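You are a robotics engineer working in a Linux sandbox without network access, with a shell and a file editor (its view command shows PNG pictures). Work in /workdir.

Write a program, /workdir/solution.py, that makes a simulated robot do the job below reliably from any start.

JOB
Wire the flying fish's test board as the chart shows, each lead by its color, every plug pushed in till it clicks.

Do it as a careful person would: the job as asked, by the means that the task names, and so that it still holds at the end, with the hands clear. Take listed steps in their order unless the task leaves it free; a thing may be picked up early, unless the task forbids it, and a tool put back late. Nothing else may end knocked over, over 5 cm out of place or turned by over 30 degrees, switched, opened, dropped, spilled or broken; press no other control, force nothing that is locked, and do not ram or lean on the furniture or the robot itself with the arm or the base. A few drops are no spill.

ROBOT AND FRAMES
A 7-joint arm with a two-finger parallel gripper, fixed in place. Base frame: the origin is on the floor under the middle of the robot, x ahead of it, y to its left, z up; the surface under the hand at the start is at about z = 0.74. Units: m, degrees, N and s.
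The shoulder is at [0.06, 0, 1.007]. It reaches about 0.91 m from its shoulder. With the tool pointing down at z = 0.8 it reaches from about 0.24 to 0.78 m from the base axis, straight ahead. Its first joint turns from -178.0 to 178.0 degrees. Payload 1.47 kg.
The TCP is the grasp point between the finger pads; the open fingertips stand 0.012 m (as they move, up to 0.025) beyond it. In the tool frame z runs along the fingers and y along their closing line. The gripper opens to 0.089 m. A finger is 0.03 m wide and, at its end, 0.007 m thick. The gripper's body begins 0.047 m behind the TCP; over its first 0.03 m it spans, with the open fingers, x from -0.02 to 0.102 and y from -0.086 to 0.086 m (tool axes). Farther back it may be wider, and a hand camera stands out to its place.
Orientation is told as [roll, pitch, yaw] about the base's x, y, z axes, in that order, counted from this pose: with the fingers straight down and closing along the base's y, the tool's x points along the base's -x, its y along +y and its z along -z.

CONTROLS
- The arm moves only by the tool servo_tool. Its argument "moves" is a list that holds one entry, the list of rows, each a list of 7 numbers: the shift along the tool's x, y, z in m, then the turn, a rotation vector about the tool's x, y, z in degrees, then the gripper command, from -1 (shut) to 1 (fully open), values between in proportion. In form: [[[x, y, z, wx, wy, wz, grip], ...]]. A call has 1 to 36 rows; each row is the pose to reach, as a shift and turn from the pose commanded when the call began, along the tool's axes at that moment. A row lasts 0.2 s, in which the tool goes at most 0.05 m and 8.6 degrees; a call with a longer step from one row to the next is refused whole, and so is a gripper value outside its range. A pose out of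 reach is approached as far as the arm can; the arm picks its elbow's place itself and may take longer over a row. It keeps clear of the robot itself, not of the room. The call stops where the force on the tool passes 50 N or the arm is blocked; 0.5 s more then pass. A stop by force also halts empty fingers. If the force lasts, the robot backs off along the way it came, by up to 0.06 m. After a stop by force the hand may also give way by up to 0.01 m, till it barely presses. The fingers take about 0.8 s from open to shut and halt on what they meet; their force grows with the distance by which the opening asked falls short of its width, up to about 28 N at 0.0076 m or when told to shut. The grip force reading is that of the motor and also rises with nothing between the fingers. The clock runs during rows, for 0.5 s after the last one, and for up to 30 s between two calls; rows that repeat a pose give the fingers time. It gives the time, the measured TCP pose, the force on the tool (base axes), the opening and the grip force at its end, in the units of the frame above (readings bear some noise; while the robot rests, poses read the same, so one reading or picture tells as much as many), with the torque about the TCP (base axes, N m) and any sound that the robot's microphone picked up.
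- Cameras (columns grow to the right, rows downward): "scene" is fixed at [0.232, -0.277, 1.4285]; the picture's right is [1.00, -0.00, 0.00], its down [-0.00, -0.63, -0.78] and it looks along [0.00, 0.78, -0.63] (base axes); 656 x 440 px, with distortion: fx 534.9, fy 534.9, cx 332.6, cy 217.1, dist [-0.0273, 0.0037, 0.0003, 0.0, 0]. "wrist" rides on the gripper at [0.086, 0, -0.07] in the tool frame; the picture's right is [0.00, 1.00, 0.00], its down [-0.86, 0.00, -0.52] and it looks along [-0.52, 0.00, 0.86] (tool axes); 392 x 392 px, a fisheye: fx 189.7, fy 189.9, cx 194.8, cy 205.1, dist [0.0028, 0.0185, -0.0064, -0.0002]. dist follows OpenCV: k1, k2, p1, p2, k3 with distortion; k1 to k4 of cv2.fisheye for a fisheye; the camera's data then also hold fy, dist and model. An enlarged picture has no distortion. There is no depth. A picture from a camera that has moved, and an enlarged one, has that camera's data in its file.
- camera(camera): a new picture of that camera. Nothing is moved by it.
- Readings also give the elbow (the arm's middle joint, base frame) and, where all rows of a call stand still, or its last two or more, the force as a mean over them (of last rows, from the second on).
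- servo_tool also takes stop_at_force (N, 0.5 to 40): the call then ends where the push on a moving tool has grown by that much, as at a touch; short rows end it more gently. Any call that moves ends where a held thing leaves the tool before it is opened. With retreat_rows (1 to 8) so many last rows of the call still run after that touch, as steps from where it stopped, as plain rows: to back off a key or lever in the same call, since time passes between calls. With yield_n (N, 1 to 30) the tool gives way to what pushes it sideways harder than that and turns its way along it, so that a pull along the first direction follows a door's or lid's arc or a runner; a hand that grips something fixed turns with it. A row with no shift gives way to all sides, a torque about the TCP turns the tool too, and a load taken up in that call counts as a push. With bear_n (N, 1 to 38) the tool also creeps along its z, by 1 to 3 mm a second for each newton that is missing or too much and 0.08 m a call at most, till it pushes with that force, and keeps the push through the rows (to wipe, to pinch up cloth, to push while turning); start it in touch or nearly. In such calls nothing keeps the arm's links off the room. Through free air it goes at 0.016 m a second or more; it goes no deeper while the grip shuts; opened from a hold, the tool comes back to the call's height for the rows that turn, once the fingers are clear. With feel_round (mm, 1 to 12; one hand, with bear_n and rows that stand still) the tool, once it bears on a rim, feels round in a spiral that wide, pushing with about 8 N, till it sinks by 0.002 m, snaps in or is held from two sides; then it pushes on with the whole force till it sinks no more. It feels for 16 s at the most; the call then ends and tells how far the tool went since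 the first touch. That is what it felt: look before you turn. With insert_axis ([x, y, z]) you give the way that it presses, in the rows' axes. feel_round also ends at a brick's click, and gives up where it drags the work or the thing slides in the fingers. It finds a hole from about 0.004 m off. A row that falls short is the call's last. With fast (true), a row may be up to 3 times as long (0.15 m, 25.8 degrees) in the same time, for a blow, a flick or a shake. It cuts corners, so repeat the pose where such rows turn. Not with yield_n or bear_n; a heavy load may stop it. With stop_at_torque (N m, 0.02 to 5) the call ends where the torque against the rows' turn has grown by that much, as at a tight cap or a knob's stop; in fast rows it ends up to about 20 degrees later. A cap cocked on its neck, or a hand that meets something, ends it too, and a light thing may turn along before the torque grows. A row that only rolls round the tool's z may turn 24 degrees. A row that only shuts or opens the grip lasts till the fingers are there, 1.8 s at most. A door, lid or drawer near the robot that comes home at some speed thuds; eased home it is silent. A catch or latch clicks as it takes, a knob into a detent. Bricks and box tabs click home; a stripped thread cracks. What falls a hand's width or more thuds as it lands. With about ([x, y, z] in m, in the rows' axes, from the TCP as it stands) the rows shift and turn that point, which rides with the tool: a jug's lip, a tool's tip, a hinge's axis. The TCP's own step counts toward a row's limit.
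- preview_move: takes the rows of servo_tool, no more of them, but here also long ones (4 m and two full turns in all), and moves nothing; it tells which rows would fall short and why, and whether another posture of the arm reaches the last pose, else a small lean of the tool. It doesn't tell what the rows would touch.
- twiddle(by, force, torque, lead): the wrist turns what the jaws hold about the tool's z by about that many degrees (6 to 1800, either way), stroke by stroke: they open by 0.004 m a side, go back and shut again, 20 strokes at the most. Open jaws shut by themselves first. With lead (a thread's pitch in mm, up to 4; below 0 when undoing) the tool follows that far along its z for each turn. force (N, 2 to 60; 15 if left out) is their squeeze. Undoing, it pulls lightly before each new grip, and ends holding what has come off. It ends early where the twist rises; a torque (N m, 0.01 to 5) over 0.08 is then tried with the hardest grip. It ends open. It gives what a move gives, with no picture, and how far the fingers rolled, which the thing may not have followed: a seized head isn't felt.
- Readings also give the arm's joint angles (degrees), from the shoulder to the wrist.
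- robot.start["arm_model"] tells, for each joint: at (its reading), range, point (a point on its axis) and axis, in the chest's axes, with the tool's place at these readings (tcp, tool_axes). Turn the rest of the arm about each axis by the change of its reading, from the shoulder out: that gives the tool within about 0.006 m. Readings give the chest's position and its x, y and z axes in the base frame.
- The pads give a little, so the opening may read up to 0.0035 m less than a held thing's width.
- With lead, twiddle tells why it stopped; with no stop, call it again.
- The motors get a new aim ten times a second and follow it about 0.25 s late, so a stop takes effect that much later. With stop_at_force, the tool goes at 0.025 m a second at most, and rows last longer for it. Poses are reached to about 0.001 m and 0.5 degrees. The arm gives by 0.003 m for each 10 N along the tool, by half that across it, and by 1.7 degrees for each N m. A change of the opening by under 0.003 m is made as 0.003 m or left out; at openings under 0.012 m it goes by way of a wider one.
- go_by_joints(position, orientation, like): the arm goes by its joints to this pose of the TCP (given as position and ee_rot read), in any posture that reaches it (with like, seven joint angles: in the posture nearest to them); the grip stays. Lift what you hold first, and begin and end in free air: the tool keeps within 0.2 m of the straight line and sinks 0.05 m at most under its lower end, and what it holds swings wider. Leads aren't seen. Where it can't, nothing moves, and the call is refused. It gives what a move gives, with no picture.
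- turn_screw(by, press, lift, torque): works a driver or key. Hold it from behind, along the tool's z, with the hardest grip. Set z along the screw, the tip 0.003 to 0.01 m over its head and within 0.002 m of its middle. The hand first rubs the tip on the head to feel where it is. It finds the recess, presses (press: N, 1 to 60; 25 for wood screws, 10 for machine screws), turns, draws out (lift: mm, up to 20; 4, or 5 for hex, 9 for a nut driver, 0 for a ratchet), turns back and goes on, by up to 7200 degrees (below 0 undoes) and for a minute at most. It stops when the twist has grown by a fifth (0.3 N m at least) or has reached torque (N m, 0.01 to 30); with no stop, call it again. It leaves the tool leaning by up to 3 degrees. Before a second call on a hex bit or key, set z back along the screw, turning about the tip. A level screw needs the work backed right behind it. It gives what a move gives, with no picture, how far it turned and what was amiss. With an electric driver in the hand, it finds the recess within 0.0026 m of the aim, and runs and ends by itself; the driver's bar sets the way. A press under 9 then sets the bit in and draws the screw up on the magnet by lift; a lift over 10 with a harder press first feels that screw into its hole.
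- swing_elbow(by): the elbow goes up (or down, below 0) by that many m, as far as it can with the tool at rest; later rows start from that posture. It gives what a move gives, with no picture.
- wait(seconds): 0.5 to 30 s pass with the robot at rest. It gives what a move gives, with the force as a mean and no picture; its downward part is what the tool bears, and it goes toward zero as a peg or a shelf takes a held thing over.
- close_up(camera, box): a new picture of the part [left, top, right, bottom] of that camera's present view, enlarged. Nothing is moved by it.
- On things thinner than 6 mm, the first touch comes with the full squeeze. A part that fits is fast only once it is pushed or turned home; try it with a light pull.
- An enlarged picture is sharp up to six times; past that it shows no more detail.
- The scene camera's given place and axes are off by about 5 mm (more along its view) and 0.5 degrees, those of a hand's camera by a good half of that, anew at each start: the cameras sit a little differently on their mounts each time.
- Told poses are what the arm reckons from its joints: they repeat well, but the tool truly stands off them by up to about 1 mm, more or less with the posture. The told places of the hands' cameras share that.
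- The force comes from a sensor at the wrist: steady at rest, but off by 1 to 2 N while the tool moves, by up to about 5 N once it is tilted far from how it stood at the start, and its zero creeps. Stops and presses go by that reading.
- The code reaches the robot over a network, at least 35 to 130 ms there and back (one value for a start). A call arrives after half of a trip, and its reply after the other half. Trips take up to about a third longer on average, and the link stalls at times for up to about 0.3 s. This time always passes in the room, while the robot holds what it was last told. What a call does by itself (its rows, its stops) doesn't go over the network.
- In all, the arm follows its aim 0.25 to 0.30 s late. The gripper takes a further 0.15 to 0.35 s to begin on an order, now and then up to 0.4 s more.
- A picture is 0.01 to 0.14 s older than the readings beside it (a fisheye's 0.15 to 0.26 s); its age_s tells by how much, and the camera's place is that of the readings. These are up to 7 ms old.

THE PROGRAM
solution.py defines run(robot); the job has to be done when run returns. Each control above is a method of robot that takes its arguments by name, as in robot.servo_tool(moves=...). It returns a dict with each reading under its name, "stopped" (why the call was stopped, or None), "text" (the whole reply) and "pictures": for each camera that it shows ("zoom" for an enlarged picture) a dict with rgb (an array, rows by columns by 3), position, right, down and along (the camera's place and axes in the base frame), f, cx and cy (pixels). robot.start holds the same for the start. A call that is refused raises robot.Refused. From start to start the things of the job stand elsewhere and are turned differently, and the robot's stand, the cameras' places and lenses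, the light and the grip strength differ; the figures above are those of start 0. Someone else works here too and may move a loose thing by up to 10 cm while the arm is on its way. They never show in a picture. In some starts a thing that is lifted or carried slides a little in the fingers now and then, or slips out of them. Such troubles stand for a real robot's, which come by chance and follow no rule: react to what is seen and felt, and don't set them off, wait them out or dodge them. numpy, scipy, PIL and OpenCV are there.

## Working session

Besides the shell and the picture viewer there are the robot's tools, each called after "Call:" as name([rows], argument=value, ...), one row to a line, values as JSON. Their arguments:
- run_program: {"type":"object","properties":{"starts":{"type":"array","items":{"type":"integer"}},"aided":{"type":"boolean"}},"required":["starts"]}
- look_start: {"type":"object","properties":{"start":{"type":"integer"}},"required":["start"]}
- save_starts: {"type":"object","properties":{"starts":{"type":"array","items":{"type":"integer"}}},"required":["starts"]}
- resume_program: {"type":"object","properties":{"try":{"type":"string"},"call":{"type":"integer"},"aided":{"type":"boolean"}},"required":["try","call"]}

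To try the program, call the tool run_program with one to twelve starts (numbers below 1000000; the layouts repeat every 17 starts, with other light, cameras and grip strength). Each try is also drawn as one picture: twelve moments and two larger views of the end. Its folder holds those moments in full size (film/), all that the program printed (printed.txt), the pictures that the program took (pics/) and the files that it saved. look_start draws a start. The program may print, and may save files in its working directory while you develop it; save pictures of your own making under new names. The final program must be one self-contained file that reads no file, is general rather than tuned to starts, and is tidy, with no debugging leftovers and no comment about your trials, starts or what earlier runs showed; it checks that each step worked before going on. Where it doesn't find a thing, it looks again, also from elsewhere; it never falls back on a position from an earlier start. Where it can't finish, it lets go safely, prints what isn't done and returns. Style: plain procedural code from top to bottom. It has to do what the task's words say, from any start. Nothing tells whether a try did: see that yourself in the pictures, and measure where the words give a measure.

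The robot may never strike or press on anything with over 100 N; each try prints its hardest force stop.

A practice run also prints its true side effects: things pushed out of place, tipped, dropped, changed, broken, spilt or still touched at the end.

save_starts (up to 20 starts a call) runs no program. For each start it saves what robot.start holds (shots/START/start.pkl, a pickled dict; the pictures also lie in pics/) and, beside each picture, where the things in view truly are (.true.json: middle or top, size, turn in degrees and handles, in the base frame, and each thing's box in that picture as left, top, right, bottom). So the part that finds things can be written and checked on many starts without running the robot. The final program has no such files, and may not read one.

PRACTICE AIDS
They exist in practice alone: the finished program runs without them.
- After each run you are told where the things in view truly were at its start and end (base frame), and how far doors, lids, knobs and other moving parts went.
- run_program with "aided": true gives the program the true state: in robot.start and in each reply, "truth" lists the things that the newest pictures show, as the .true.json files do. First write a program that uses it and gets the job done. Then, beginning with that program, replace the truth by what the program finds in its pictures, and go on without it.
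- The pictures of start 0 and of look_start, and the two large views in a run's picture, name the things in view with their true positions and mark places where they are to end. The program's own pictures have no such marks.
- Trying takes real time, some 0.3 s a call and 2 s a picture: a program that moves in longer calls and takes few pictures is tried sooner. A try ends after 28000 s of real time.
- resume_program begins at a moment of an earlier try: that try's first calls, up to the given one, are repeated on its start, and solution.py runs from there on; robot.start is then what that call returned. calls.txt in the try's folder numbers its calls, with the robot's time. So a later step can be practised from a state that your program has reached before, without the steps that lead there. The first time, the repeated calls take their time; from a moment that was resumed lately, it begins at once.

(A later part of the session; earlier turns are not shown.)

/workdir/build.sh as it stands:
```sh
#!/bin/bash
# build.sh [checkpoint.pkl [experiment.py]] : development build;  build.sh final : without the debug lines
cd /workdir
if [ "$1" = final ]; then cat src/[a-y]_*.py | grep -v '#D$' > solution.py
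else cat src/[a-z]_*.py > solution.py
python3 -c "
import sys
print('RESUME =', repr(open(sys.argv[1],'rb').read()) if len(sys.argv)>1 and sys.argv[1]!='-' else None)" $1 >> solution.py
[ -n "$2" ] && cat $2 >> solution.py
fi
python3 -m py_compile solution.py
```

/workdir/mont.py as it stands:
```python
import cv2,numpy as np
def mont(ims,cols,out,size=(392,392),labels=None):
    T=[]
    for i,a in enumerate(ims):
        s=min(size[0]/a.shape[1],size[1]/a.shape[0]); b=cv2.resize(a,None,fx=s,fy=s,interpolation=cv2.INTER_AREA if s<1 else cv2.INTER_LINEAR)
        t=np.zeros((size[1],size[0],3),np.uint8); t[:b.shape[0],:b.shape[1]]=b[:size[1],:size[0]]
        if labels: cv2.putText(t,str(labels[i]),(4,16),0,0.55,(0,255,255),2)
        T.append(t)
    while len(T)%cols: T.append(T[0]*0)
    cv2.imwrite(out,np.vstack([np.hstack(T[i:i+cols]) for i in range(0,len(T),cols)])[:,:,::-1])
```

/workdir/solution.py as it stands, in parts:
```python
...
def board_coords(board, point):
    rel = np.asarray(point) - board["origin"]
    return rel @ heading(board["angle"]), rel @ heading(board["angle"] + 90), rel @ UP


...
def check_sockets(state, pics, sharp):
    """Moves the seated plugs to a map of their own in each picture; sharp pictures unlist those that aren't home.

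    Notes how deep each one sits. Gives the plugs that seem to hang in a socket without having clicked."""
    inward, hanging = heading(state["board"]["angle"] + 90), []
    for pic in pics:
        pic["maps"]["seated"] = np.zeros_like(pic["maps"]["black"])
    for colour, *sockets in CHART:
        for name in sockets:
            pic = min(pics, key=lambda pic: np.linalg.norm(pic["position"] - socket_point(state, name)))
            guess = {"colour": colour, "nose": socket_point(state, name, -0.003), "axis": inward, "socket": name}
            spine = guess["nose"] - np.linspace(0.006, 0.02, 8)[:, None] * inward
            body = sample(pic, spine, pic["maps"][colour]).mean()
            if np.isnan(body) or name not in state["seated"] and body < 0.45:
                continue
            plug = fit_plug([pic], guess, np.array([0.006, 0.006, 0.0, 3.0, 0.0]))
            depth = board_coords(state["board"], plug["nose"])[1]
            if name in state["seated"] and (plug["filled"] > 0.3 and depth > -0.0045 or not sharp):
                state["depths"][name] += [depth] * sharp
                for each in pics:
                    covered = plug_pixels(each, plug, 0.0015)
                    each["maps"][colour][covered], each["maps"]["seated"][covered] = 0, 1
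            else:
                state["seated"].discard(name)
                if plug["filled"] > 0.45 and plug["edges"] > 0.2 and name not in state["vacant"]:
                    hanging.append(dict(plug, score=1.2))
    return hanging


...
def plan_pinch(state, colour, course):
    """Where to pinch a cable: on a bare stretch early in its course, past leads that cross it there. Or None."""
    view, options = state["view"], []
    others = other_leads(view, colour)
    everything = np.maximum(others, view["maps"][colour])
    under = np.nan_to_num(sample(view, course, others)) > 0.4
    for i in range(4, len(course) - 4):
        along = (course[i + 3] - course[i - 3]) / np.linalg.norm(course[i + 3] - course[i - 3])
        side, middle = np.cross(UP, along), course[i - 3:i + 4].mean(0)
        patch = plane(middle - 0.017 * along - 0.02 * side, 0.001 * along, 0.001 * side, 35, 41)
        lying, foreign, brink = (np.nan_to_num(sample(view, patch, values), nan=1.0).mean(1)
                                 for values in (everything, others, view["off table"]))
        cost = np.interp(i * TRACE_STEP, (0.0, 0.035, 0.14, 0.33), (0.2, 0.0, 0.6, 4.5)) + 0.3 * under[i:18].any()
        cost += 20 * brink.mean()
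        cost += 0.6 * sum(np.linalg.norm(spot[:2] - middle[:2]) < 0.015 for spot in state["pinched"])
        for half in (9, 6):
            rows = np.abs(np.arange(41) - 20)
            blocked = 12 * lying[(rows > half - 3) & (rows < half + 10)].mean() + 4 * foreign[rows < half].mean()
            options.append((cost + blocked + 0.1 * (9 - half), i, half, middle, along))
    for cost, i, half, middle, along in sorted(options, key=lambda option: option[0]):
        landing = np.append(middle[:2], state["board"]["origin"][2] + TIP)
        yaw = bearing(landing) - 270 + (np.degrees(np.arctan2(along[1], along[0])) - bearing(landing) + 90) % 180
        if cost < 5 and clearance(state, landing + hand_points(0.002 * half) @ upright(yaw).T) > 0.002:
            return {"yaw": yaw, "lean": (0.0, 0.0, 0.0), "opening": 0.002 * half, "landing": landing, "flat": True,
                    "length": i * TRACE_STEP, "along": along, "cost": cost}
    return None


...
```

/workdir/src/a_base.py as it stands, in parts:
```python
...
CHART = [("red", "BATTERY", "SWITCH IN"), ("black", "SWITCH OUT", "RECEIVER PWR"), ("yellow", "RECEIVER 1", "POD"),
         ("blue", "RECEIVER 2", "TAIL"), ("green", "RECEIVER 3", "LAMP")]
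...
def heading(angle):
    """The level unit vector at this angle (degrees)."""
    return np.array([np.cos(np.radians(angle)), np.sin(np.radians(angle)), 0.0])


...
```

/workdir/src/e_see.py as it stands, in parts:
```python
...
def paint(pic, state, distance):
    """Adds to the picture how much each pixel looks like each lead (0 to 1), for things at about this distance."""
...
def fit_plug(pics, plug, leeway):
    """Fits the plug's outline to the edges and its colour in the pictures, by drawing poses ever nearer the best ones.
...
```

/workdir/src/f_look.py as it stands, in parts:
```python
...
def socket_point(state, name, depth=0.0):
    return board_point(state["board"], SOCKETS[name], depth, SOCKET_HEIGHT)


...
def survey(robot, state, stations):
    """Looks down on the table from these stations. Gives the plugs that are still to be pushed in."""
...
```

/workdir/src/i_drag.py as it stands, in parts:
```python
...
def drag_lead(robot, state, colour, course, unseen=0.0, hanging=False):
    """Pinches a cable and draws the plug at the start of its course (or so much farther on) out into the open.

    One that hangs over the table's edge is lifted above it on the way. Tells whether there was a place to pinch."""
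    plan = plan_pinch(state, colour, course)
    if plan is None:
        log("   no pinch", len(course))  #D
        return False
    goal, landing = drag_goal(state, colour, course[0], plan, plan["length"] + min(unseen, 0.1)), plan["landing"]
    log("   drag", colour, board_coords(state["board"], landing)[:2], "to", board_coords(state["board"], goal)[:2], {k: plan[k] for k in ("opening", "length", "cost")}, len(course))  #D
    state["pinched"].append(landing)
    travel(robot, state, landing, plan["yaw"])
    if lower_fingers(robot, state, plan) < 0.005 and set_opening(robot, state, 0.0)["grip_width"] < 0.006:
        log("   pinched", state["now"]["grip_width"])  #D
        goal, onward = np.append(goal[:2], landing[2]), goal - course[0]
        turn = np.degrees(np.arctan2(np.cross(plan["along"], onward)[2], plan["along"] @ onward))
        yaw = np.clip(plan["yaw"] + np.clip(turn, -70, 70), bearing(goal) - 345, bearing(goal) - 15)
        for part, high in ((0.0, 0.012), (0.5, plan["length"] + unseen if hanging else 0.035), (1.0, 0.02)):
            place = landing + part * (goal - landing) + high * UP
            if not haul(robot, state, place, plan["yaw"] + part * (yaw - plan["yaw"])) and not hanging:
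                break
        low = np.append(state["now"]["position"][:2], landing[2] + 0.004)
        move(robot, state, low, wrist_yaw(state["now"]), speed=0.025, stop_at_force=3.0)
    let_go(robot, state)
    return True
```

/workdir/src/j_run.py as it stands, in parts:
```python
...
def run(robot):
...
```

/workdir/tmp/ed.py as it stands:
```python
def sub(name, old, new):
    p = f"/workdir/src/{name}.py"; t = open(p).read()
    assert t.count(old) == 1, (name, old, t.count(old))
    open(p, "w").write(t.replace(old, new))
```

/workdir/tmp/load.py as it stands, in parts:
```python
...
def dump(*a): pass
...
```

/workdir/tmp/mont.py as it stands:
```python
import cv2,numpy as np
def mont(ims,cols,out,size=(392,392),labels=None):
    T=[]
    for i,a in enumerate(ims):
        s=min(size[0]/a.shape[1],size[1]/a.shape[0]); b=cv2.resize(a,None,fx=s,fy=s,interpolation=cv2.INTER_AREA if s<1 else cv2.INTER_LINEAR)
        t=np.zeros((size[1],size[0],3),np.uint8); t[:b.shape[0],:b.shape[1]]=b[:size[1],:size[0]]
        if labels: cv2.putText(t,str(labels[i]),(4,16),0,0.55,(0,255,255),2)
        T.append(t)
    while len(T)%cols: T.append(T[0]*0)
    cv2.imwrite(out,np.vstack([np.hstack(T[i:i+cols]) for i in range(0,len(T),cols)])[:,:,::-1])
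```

```bash
cd /workdir && cat > tmp/t13.py <<'E'
exec(open('tmp/load.py').read())
from multiprocessing import Pool
def one(run):
    out=[]
    fs=sorted(glob.glob(run+'/d*survey.pkl'))
    for f in fs[:3]+fs[3::4]+fs[-1:]:
        d=pickle.load(open(f,'rb')); st=d['state']
        if len(d['pics'])!=3: continue
        pics=[paint(p,st,0.3) for p in d['pics']]; inward=heading(st['board']['angle']+90)
        for colour,*sockets in CHART:
            for name in sockets:
                if colour!='black' and f not in (fs[1],fs[-1]): continue
                pic=min(pics,key=lambda pic: np.linalg.norm(pic["position"]-socket_point(st,name)))
                guess={"colour":colour,"nose":socket_point(st,name,-0.003),"axis":inward,"socket":name}
                plug=fit_plug([pic],guess,np.array([0.006,0.006,0.0,3.0,0.0]))
                out.append((run[5:],f[-15:-11],colour,name,name in st['seated'],plug['edges'],plug['filled']))
    return out
if __name__=="__main__":
    runs=sorted(glob.glob('runs/024_*')+glob.glob('runs/01[789]_*'))
    with Pool(2) as p: res=sum(p.map(one,runs),[])
    pickle.dump(res,open('tmp/fill.pkl','wb'))
    for col in ('black','red','yellow','blue','green'):
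        for seated in (True,False):
            a=np.array([r[5:] for r in res if r[2]==col and r[4]==seated])
            q=(0,2,10,50) if seated else (50,90,98,100)
            print(col,seated,len(a),'edges',np.percentile(a[:,0],q).round(2),'filled',np.percentile(a[:,1],q).round(2))
    print([(r[0],r[1],r[3],round(r[5],2),round(r[6],2)) for r in res if r[4] and r[6]<0.42][:20])
    print([(r[0],r[1],r[3],round(r[5],2),round(r[6],2)) for r in res if not r[4] and (r[6]>0.2 or r[5]>0.3)][:20])
E
OMP_NUM_THREADS=1 python3 tmp/t13.py | sed 's/np.float[0-9]*//g'
```

```text
black True 276 edges [0.34 0.36 0.41 0.51] filled [0.34 0.38 0.47 0.63]
black False 214 edges [0.17 0.21 0.23 0.26] filled [0.   0.05 0.17 0.52]
red True 83 edges [0.25 0.26 0.28 0.35] filled [1. 1. 1. 1.]
red False 55 edges [0.15 0.2  0.21 0.22] filled [0. 0. 0. 0.]
yellow True 74 edges [0.22 0.23 0.25 0.31] filled [1. 1. 1. 1.]
yellow False 64 edges [0.15 0.2  0.22 0.22] filled [0. 0. 0. 0.]
blue True 78 edges [0.22 0.25 0.3  0.38] filled [1. 1. 1. 1.]
blue False 60 edges [0.16 0.2  0.21 0.22] filled [0. 0. 0. 0.]
green True 79 edges [0.23 0.23 0.27 0.35] filled [0.75 0.89 1.   1.  ]
green False 59 edges [0.15 0.2  0.23 0.24] filled [0.   0.   0.16 0.42]
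[('017_start0', 'd032', 'SWITCH OUT', (0.35), (0.37)), ('017_start0', 'd035', 'SWITCH OUT', (0.39), (0.41)), ('017_start9', 'd045', 'RECEIVER PWR', (0.56), (0.38)), ('018_start20', 'd033', 'RECEIVER PWR', (0.6), (0.39)), ('018_start20', 'd033', 'RECEIVER PWR', (0.6), (0.39)), ('018_start36', 'd030', 'SWITCH OUT', (0.38), (0.41)), ('024_start38', 'd077', 'RECEIVER PWR', (0.49), (0.38)), ('024_start38', 'd095', 'RECEIVER PWR', (0.49), (0.34)), ('024_start45', 'd031', 'RECEIVER PWR', (0.65), (0.4)), ('024_start48', 'd037', 'RECEIVER PWR', (0.5), (0.37)), ('024_start55', 'd030', 'SWITCH OUT', (0.46), (0.38)), ('024_start55', 'd041', 'SWITCH OUT', (0.49), (0.38)), ('024_start55', 'd049', 'SWITCH OUT', (0.45), (0.41))]
[('019_start49', 'd003', 'RECEIVER 3', (0.17), (0.42)), ('019_start49', 'd042', 'RECEIVER PWR', (0.16), (0.25)), ('019_start65', 'd010', 'SWITCH OUT', (0.18), (0.52)), ('019_start65', 'd019', 'SWITCH OUT', (0.17), (0.47)), ('019_start65', 'd028', 'SWITCH OUT', (0.19), (0.52))]
```

```bash
cd /workdir && python3 - <<'E'
import pickle,numpy as np
res=pickle.load(open('tmp/fill.pkl','rb'))
for w in (0.15,0.2,0.25,0.3):
    s=np.sort([r[5]+w*r[6] for r in res if r[4]]); e=np.sort([r[5]+w*r[6] for r in res if not r[4]])
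    print(w,'seated',s[:5].round(2),'empty',e[-5:].round(2))
E
```

```text
0.15 seated [0.37 0.37 0.38 0.38 0.38] empty [0.25 0.25 0.26 0.26 0.26]
0.2 seated [0.42 0.42 0.42 0.43 0.43] empty [0.26 0.26 0.27 0.29 0.29]
0.25 seated [0.44 0.47 0.47 0.47 0.47] empty [0.26 0.27 0.29 0.31 0.32]
0.3 seated [0.46 0.49 0.49 0.5  0.51] empty [0.27 0.3  0.32 0.34 0.34]
```

```bash
cd /workdir && python3 - <<'E'
exec(open('/workdir/tmp/ed.py').read())
sub("f_look", '''name not in state["seated"] and body < 0.45:''', '''name not in state["seated"] and body < 0.3:''')
sub("f_look", '''            depth = board_coords(state["board"], plug["nose"])[1]
''', '''            depth, likeness = board_coords(state["board"], plug["nose"])[1], plug["edges"] + 0.25 * plug["filled"]
''')
sub("f_look", '''(plug["filled"] > 0.3 and depth > -0.0045 or not sharp)''', '''(likeness > 0.36 and depth > -0.0045 or not sharp)''')
sub("f_look", '''if plug["filled"] > 0.45 and plug["edges"] > 0.2 and name not in state["vacant"]:''', '''if likeness > 0.32 and name not in state["vacant"]:''')
sub("i_drag", '''"along": along, "cost": cost}''', '''"along": along}''')
sub("i_drag", '''("opening", "length", "cost")''', '''("opening", "length")''')
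E
./build.sh final && python3 tmp/lint.py && cp solution.py tmp/final_a.py && rm -rf src_v5 && cp -r src src_v5; sed -n '/^def check_sockets/,/^def survey/p' solution.py; grep -n '#' solution.py | cut -c1-150
```

```text
unused top set()
once: ['model', 'fisheye', 'fy', 'maxiter', 'xyz', 'z', 'joint angles', 'zoom', 'scene', 'snap', 'text', ' if missing else ']
def check_sockets(state, pics, sharp):
    """Moves the seated plugs to a map of their own in each picture; sharp pictures unlist those that aren't home.

    Notes how deep each one sits. Gives the plugs that seem to hang in a socket without having clicked."""
    inward, hanging = heading(state["board"]["angle"] + 90), []
    for pic in pics:
        pic["maps"]["seated"] = np.zeros_like(pic["maps"]["black"])
    for colour, *sockets in CHART:
        for name in sockets:
            pic = min(pics, key=lambda pic: np.linalg.norm(pic["position"] - socket_point(state, name)))
            guess = {"colour": colour, "nose": socket_point(state, name, -0.003), "axis": inward, "socket": name}
            spine = guess["nose"] - np.linspace(0.006, 0.02, 8)[:, None] * inward
            body = sample(pic, spine, pic["maps"][colour]).mean()
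            if np.isnan(body) or name not in state["seated"] and body < 0.3:
                continue
            plug = fit_plug([pic], guess, np.array([0.006, 0.006, 0.0, 3.0, 0.0]))
            depth, likeness = board_coords(state["board"], plug["nose"])[1], plug["edges"] + 0.25 * plug["filled"]
            if name in state["seated"] and (likeness > 0.36 and depth > -0.0045 or not sharp):
                state["depths"][name] += [depth] * sharp
                for each in pics:
                    covered = plug_pixels(each, plug, 0.0015)
                    each["maps"][colour][covered], each["maps"]["seated"][covered] = 0, 1
            else:
                state["seated"].discard(name)
                if likeness > 0.32 and name not in state["vacant"]:
                    hanging.append(dict(plug, score=1.2))
    return hanging


def survey(robot, state, stations):
17:# The board, in its own frame: s runs along it from the PWR socket, d is the depth behind the front faces, h the
18:# height over the table.
23:# Each module: its span in s, and its log brightness and blueness against the table.
143:TIP = 0.025         # how far the nearly shut fingertips stand beyond the TCP
285:# Each lead's tint against the table: log(red / green), and log(red and green / blue).
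287:# The plug from the pin's tip to the cable: places along its axis, from the front of its body (the nose), and radii.
291:# The bars whose means over a colour's map sum to about 1.4 at the nose of a plug.
440:TRAVEL_HEIGHT = 0.115       # of the TCP over the table: the fingertips then clear everything on the board
441:FREE_HEIGHT = 0.23          # and here they are beyond the reach of a lead that is plugged in at both ends
442:# Where the camera stands to look over the table (s, d, h): as a rule, and when a plug is missing.
609:# One side of the nearly shut hand, from the fingertip up: how far it stands out beyond the pad, its z, its half width.
764:CARRY_HEIGHT = 0.075        # of the TCP over the table
765:STIFFNESS = 2500.0          # N/m, a little more than the arm shows at the fingertips
766:# Where the pin is aimed, one try after another: along the board and up from the socket's middle.
920:CABLE_LENGTH = 0.33         # from one plug's tail to the other's
1025:CLEAN = 12.0        # a plug whose grip is riskier than this is dragged clear first
```

```bash
cd /workdir && python3 - <<'E'
exec(open('/workdir/tmp/ed.py').read())
sub("f_look", '''def check_sockets(state, pics, sharp):
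    """Moves the seated plugs to a map of their own in each picture; sharp pictures unlist those that aren't home.

    Notes how deep each one sits. Gives the plugs that seem to hang in a socket without having clicked."""''',
'''def check_sockets(state, pics, judge):
    """Moves the seated plugs to a map of their own in each picture. Gives those that hang in a socket, not clicked in.

    With judge, it also notes how deep each seated plug sits, and unlists those that aren't home."""''')
sub("f_look", "or not sharp):", "or not judge):")
sub("f_look", "[depth] * sharp", "[depth] * judge")
E
./build.sh final && python3 tmp/lint.py && cp solution.py tmp/final_a.py && rm -rf src_v5 && cp -r src src_v5; ls runs/024_start31 | grep -v -e '^d[0-9]' -e '^cp'; df -h /workdir | tail -1
```

```text
unused top set()
once: ['model', 'fisheye', 'fy', 'maxiter', 'xyz', 'z', 'joint angles', 'zoom', 'scene', 'snap', 'text', ' if missing else ']
calls.txt
film
film.png
log.txt
pics
printed.txt
solution.py
/dev/vda        252G  4.6G   77G   6% /
```

Call:
run_program(starts=[102,103,104,105,106,107,108,109,110], aided=false)

```text
start 102: the program ran to its end; ended at 747 s after 463 calls; force stops 0; side effects: none; picture: runs/032_start102/film.png
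truly, at the start (base frame, m): red lead middle [0.0, 0.576, 0.743]; red plug middle [0.058, 0.487, 0.746], turned -132.0 degrees; red plug middle [0.094, 0.526, 0.746], turned -132.0 degrees; black lead middle [0.237, 0.484, 0.743]; black plug middle [0.158, 0.554, 0.746], turned 33.0 degrees; black plug middle [0.202, 0.584, 0.746], turned 31.0 degrees; yellow lead middle [0.404, 0.177, 0.743]; yellow plug middle [0.317, 0.238, 0.746], turned 41.0 degrees; yellow plug middle [0.358, 0.273, 0.746], turned 41.0 degrees; blue lead middle [0.184, 0.534, 0.743]; blue plug middle [0.265, 0.466, 0.746], turned -115.0 degrees; blue plug middle [0.288, 0.514, 0.746], turned -117.0 degrees; green lead middle [0.313, 0.444, 0.746]; green plug middle [0.308, 0.388, 0.746], turned -154.0 degrees; green plug middle [0.357, 0.411, 0.746], turned -154.0 degrees
truly, at the end (base frame, m): red lead middle [0.068, 0.63, 0.758]; red plug middle [0.173, 0.663, 0.774], turned -47.0 degrees; red plug middle [0.121, 0.715, 0.774], turned -45.0 degrees; black lead middle [0.162, 0.558, 0.761]; black plug middle [0.202, 0.633, 0.774], turned -47.0 degrees; black plug middle [0.259, 0.577, 0.774], turned -45.0 degrees; yellow lead middle [0.314, 0.408, 0.757]; yellow plug middle [0.287, 0.549, 0.774], turned -45.0 degrees; yellow plug middle [0.453, 0.383, 0.774], turned -45.0 degrees; blue lead middle [0.28, 0.464, 0.763]; blue plug middle [0.401, 0.436, 0.774], turned -45.0 degrees; blue plug middle [0.316, 0.521, 0.774], turned -45.0 degrees; green lead middle [0.398, 0.38, 0.764]; green plug middle [0.506, 0.33, 0.774], turned -46.0 degrees; green plug middle [0.344, 0.492, 0.774], turned -44.0 degrees
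All ten plugs are in.

start 103: the program ran to its end; ended at 710 s after 450 calls; force stops 0; side effects: none; picture: runs/032_start103/film.png
truly, at the start (base frame, m): red lead middle [0.176, 0.449, 0.743]; red plug middle [0.198, 0.345, 0.746], turned -153.0 degrees; red plug middle [0.246, 0.369, 0.746], turned -153.0 degrees; black lead middle [0.411, 0.366, 0.743]; black plug middle [0.316, 0.414, 0.746], turned 49.0 degrees; black plug middle [0.352, 0.455, 0.746], turned 49.0 degrees; yellow lead middle [0.538, 0.025, 0.743]; yellow plug middle [0.469, 0.105, 0.746], turned 26.0 degrees; yellow plug middle [0.517, 0.129, 0.746], turned 26.0 degrees; blue lead middle [0.323, 0.263, 0.743]; blue plug middle [0.399, 0.188, 0.746], turned -120.0 degrees; blue plug middle [0.426, 0.235, 0.746], turned -120.0 degrees; green lead middle [0.479, 0.275, 0.743]; green plug middle [0.522, 0.203, 0.746], turned -155.0 degrees; green plug middle [0.571, 0.226, 0.746], turned -155.0 degrees
truly, at the end (base frame, m): red lead middle [0.217, 0.478, 0.757]; red plug middle [0.315, 0.522, 0.774], turned -45.0 degrees; red plug middle [0.263, 0.574, 0.774], turned -45.0 degrees; black lead middle [0.304, 0.39, 0.757]; black plug middle [0.344, 0.491, 0.774], turned -45.0 degrees; black plug middle [0.401, 0.436, 0.774], turned -45.0 degrees; yellow lead middle [0.455, 0.267, 0.757]; yellow plug middle [0.428, 0.407, 0.774], turned -45.0 degrees; yellow plug middle [0.595, 0.242, 0.774], turned -45.0 degrees; blue lead middle [0.431, 0.266, 0.758]; blue plug middle [0.542, 0.295, 0.774], turned -45.0 degrees; blue plug middle [0.456, 0.379, 0.774], turned -45.0 degrees; green lead middle [0.511, 0.214, 0.754]; green plug middle [0.648, 0.188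, 0.774], turned -45.0 degrees; green plug middle [0.485, 0.351, 0.774], turned -45.0 degrees
All ten plugs are in.

start 104: the program ran to its end; ended at 997 s after 580 calls; force stops 0; side effects: none; picture: runs/032_start104/film.png
truly, at the start (base frame, m): red lead middle [0.023, 0.574, 0.743]; red plug middle [0.102, 0.504, 0.746], turned -117.0 degrees; red plug middle [0.127, 0.552, 0.746], turned -117.0 degrees; black lead middle [0.262, 0.512, 0.744]; black plug middle [0.222, 0.558, 0.746], turned 20.0 degrees; black plug middle [0.273, 0.577, 0.746], turned 20.0 degrees; yellow lead middle [0.458, 0.237, 0.743]; yellow plug middle [0.378, 0.3, 0.746], turned 45.0 degrees; yellow plug middle [0.416, 0.339, 0.746], turned 45.0 degrees; blue lead middle [0.278, 0.476, 0.748]; blue plug middle [0.314, 0.489, 0.746], turned -130.0 degrees; blue plug middle [0.348, 0.53, 0.746], turned -129.0 degrees; green lead middle [0.397, 0.344, 0.743]; green plug middle [0.433, 0.241, 0.746], turned -141.0 degrees; green plug middle [0.474, 0.275, 0.746], turned -141.0 degrees
truly, at the end (base frame, m): red lead middle [0.145, 0.618, 0.757]; red plug middle [0.244, 0.663, 0.774], turned -45.0 degrees; red plug middle [0.191, 0.715, 0.774], turned -45.0 degrees; black lead middle [0.26, 0.566, 0.768]; black plug middle [0.274, 0.633, 0.774], turned -45.0 degrees; black plug middle [0.33, 0.578, 0.774], turned -45.0 degrees; yellow lead middle [0.412, 0.427, 0.767]; yellow plug middle [0.358, 0.549, 0.774], turned -43.0 degrees; yellow plug middle [0.523, 0.382, 0.774], turned -46.0 degrees; blue lead middle [0.376, 0.408, 0.771]; blue plug middle [0.471, 0.436, 0.774], turned 130.0 degrees; blue plug middle [0.385, 0.52, 0.774], turned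 -46.0 degrees; green lead middle [0.451, 0.389, 0.768]; green plug middle [0.577, 0.329, 0.774], turned 139.0 degrees; green plug middle [0.414, 0.493, 0.774], turned -45.0 degrees
All ten plugs are in.

start 105: the program ran to its end; ended at 727 s after 456 calls; force stops 0; side effects: none; picture: runs/032_start105/film.png
truly, at the start (base frame, m): red lead middle [0.204, 0.5, 0.743]; red plug middle [0.233, 0.398, 0.746], turned -150.0 degrees; red plug middle [0.28, 0.425, 0.746], turned -150.0 degrees; black lead middle [0.382, 0.422, 0.743]; black plug middle [0.305, 0.495, 0.746], turned 34.0 degrees; black plug middle [0.351, 0.523, 0.746], turned 32.0 degrees; yellow lead middle [0.581, 0.136, 0.743]; yellow plug middle [0.479, 0.164, 0.746], turned 60.0 degrees; yellow plug middle [0.506, 0.211, 0.746], turned 60.0 degrees; blue lead middle [0.371, 0.362, 0.743]; blue plug middle [0.405, 0.261, 0.746], turned -147.0 degrees; blue plug middle [0.45, 0.292, 0.746], turned -148.0 degrees; green lead middle [0.581, 0.288, 0.743]; green plug middle [0.594, 0.189, 0.746], turned -168.0 degrees; green plug middle [0.647, 0.2, 0.746], turned -168.0 degrees
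truly, at the end (base frame, m): red lead middle [0.252, 0.513, 0.757]; red plug middle [0.35, 0.557, 0.774], turned -45.0 degrees; red plug middle [0.298, 0.609, 0.774], turned -45.0 degrees; black lead middle [0.369, 0.412, 0.759]; black plug middle [0.38, 0.527, 0.774], turned -44.0 degrees; black plug middle [0.435, 0.471, 0.774], turned -45.0 degrees; yellow lead middle [0.488, 0.308, 0.761]; yellow plug middle [0.464, 0.443, 0.774], turned -45.0 degrees; yellow plug middle [0.63, 0.277, 0.774], turned -45.0 degrees; blue lead middle [0.451, 0.327, 0.756]; blue plug middle [0.577, 0.33, 0.774], turned -46.0 degrees; blue plug middle [0.492, 0.414, 0.774], turned -45.0 degrees; green lead middle [0.539, 0.254, 0.756]; green plug middle [0.683, 0.223, 0.774], turned -46.0 degrees; green plug middle [0.521, 0.386, 0.774], turned -44.0 degrees
All ten plugs are in.

start 106: the program ran to its end; ended at 1262 s after 647 calls; force stops 0; side effects: none; picture: runs/032_start106/film.png
truly, at the start (base frame, m): red lead middle [0.221, 0.491, 0.743]; red plug middle [0.306, 0.422, 0.746], turned -103.0 degrees; red plug middle [0.318, 0.474, 0.746], turned -103.0 degrees; black lead middle [0.341, 0.445, 0.743]; black plug middle [0.25, 0.503, 0.746], turned 39.0 degrees; black plug middle [0.292, 0.537, 0.746], turned 39.0 degrees; yellow lead middle [0.643, 0.238, 0.743]; yellow plug middle [0.543, 0.274, 0.746], turned 55.0 degrees; yellow plug middle [0.574, 0.319, 0.746], turned 55.0 degrees; blue lead middle [0.366, 0.379, 0.753]; blue plug middle [0.348, 0.351, 0.746], turned -167.0 degrees; blue plug middle [0.4, 0.364, 0.746], turned -167.0 degrees; green lead middle [0.612, 0.312, 0.743]; green plug middle [0.657, 0.221, 0.746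], turned -147.0 degrees; green plug middle [0.703, 0.25, 0.746], turned -147.0 degrees
truly, at the end (base frame, m): red lead middle [0.277, 0.563, 0.757]; red plug middle [0.386, 0.592, 0.774], turned -45.0 degrees; red plug middle [0.333, 0.644, 0.774], turned -45.0 degrees; black lead middle [0.384, 0.455, 0.756]; black plug middle [0.415, 0.562, 0.774], turned -45.0 degrees; black plug middle [0.471, 0.507, 0.774], turned -45.0 degrees; yellow lead middle [0.525, 0.339, 0.756]; yellow plug middle [0.5, 0.478, 0.774], turned -44.0 degrees; yellow plug middle [0.665, 0.312, 0.774], turned -46.0 degrees; blue lead middle [0.526, 0.395, 0.773]; blue plug middle [0.613, 0.365, 0.774], turned -45.0 degrees; blue plug middle [0.527, 0.45, 0.774], turned 84.0 degrees; green lead middle [0.585, 0.279, 0.758]; green plug middle [0.719, 0.259, 0.775], turned -47.0 degrees; green plug middle [0.556, 0.422, 0.774], turned -45.0 degrees
All ten plugs are in.

start 107: the program ran to its end; ended at 692 s after 449 calls; force stops 0; side effects: none; picture: runs/032_start107/film.png
truly, at the start (base frame, m): red lead middle [0.08, 0.437, 0.743]; red plug middle [0.127, 0.335, 0.746], turned -147.0 degrees; red plug middle [0.156, 0.374, 0.746], turned -147.0 degrees; black lead middle [0.205, 0.462, 0.743]; black plug middle [0.107, 0.502, 0.746], turned 54.0 degrees; black plug middle [0.14, 0.545, 0.746], turned 53.0 degrees; yellow lead middle [0.389, 0.159, 0.743]; yellow plug middle [0.295, 0.207, 0.746], turned 48.0 degrees; yellow plug middle [0.331, 0.247, 0.746], turned 48.0 degrees; blue lead middle [0.179, 0.451, 0.743]; blue plug middle [0.267, 0.39, 0.746], turned -113.0 degrees; blue plug middle [0.285, 0.44, 0.746], turned -110.0 degrees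; green lead middle [0.38, 0.319, 0.743]; green plug middle [0.404, 0.215, 0.746], turned -153.0 degrees; green plug middle [0.452, 0.24, 0.746], turned -153.0 degrees
truly, at the end (base frame, m): red lead middle [0.086, 0.632, 0.755]; red plug middle [0.173, 0.592, 0.774], turned -46.0 degrees; red plug middle [0.121, 0.645, 0.774], turned -45.0 degrees; black lead middle [0.197, 0.449, 0.758]; black plug middle [0.203, 0.562, 0.773], turned -44.0 degrees; black plug middle [0.259, 0.507, 0.774], turned -45.0 degrees; yellow lead middle [0.313, 0.337, 0.759]; yellow plug middle [0.287, 0.477, 0.774], turned -45.0 degrees; yellow plug middle [0.454, 0.312, 0.774], turned -45.0 degrees; blue lead middle [0.275, 0.362, 0.754]; blue plug middle [0.4, 0.365, 0.773], turned -46.0 degrees; blue plug middle [0.315, 0.45, 0.774], turned -46.0 degrees; green lead middle [0.374, 0.294, 0.762]; green plug middle [0.506, 0.259, 0.774], turned -46.0 degrees; green plug middle [0.344, 0.422, 0.774], turned -45.0 degrees
All ten plugs are in.

start 108: the program ran to its end; ended at 786 s after 475 calls; force stops 0; side effects: none; picture: runs/032_start108/film.png
truly, at the start (base frame, m): red lead middle [-0.01, 0.6, 0.743]; red plug middle [0.061, 0.521, 0.746], turned -126.0 degrees; red plug middle [0.089, 0.564, 0.746], turned -124.0 degrees; black lead middle [0.229, 0.501, 0.743]; black plug middle [0.149, 0.57, 0.746], turned 35.0 degrees; black plug middle [0.193, 0.601, 0.746], turned 35.0 degrees; yellow lead middle [0.365, 0.226, 0.743]; yellow plug middle [0.269, 0.272, 0.746], turned 50.0 degrees; yellow plug middle [0.303, 0.313, 0.746], turned 50.0 degrees; blue lead middle [0.103, 0.492, 0.743]; blue plug middle [0.162, 0.403, 0.746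], turned -132.0 degrees; blue plug middle [0.198, 0.443, 0.746], turned -132.0 degrees; green lead middle [0.353, 0.378, 0.743]; green plug middle [0.412, 0.29, 0.746], turned -132.0 degrees; green plug middle [0.448, 0.33, 0.746], turned -132.0 degrees; wiring chart middle [0.565, 0.625, 0.873], turned -40.0 degrees
truly, at the end (base frame, m): red lead middle [0.082, 0.614, 0.756]; red plug middle [0.173, 0.663, 0.774], turned -45.0 degrees; red plug middle [0.121, 0.715, 0.774], turned -45.0 degrees; black lead middle [0.165, 0.53, 0.756]; black plug middle [0.202, 0.632, 0.774], turned -45.0 degrees; black plug middle [0.259, 0.578, 0.774], turned -45.0 degrees; yellow lead middle [0.313, 0.408, 0.758]; yellow plug middle [0.287, 0.549, 0.774], turned -45.0 degrees; yellow plug middle [0.453, 0.383, 0.774], turned -46.0 degrees; blue lead middle [0.288, 0.409, 0.757]; blue plug middle [0.401, 0.436, 0.774], turned -45.0 degrees; blue plug middle [0.316, 0.521, 0.774], turned -45.0 degrees; green lead middle [0.366, 0.352, 0.757]; green plug middle [0.506, 0.329, 0.774], turned -45.0 degrees; green plug middle [0.344, 0.492, 0.774], turned -44.0 degrees
All ten plugs are in.

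start 109: the program ran to its end; ended at 883 s after 534 calls; force stops 0; side effects: none; picture: runs/032_start109/film.png
truly, at the start (base frame, m): red lead middle [0.245, 0.451, 0.743]; red plug middle [0.294, 0.364, 0.746], turned -146.0 degrees; red plug middle [0.339, 0.395, 0.746], turned -146.0 degrees; black lead middle [0.354, 0.416, 0.745]; black plug middle [0.244, 0.424, 0.746], turned 50.0 degrees; black plug middle [0.279, 0.465, 0.746], turned 50.0 degrees; yellow lead middle [0.516, 0.139, 0.743]; yellow plug middle [0.425, 0.194, 0.746], turned 44.0 degrees; yellow plug middle [0.464, 0.231, 0.746], turned 44.0 degrees; blue lead middle [0.286, 0.352, 0.743]; blue plug middle [0.367, 0.284, 0.746], turned -116.0 degrees; blue plug middle [0.391, 0.332, 0.746], turned -116.0 degrees; green lead middle [0.475, 0.302, 0.743]; green plug middle [0.534, 0.214, 0.746], turned -132.0 degrees; green plug middle [0.57, 0.254, 0.746], turned -132.0 degrees
truly, at the end (base frame, m): red lead middle [0.241, 0.534, 0.756]; red plug middle [0.315, 0.592, 0.774], turned -45.0 degrees; red plug middle [0.263, 0.645, 0.774], turned -45.0 degrees; black lead middle [0.34, 0.455, 0.763]; black plug middle [0.344, 0.562, 0.774], turned 39.0 degrees; black plug middle [0.4, 0.507, 0.774], turned -46.0 degrees; yellow lead middle [0.455, 0.337, 0.761]; yellow plug middle [0.429, 0.478, 0.774], turned -45.0 degrees; yellow plug middle [0.595, 0.313, 0.774], turned -46.0 degrees; blue lead middle [0.423, 0.347, 0.756]; blue plug middle [0.542, 0.365, 0.774], turned -46.0 degrees; blue plug middle [0.457, 0.45, 0.774], turned -45.0 degrees; green lead middle [0.503, 0.292, 0.757]; green plug middle [0.648, 0.259, 0.774], turned -45.0 degrees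; green plug middle [0.485, 0.421, 0.774], turned -44.0 degrees
All ten plugs are in.

start 110: the program ran to its end; ended at 677 s after 423 calls; force stops 0; side effects: none; picture: runs/032_start110/film.png
truly, at the start (base frame, m): red lead middle [0.063, 0.471, 0.743]; red plug middle [0.147, 0.406, 0.746], turned -113.0 degrees; red plug middle [0.168, 0.455, 0.746], turned -113.0 degrees; black lead middle [0.261, 0.479, 0.743]; black plug middle [0.175, 0.54, 0.746], turned 40.0 degrees; black plug middle [0.216, 0.575, 0.746], turned 40.0 degrees; yellow lead middle [0.409, 0.123, 0.743]; yellow plug middle [0.336, 0.201, 0.746], turned 28.0 degrees; yellow plug middle [0.383, 0.226, 0.746], turned 29.0 degrees; blue lead middle [0.274, 0.404, 0.744]; blue plug middle [0.286, 0.299, 0.746], turned -159.0 degrees; blue plug middle [0.337, 0.318, 0.746], turned -160.0 degrees; green lead middle [0.36, 0.368, 0.743]; green plug middle [0.409, 0.27, 0.746], turned -128.0 degrees; green plug middle [0.442, 0.312, 0.746], turned -128.0 degrees
truly, at the end (base frame, m): red lead middle [0.145, 0.548, 0.758]; red plug middle [0.243, 0.591, 0.774], turned -45.0 degrees; red plug middle [0.192, 0.645, 0.774], turned -45.0 degrees; black lead middle [0.277, 0.459, 0.755]; black plug middle [0.274, 0.563, 0.774], turned -45.0 degrees; black plug middle [0.33, 0.507, 0.774], turned -46.0 degrees; yellow lead middle [0.384, 0.337, 0.762]; yellow plug middle [0.358, 0.478, 0.774], turned -45.0 degrees; yellow plug middle [0.524, 0.312, 0.774], turned -45.0 degrees; blue lead middle [0.357, 0.34, 0.756]; blue plug middle [0.471, 0.365, 0.774], turned -45.0 degrees; blue plug middle [0.386, 0.45, 0.774], turned -45.0 degrees; green lead middle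 [0.439, 0.287, 0.76]; green plug middle [0.577, 0.259, 0.774], turned -45.0 degrees; green plug middle [0.414, 0.421, 0.774], turned -44.0 degrees
All ten plugs are in.
```

```bash
cd /workdir && diff solution.py tmp/final_a.py && echo same && wc -l solution.py && ls runs | tail -5
```

```text
same
1196 solution.py
032_start106
032_start107
032_start108
032_start109
032_start110
```

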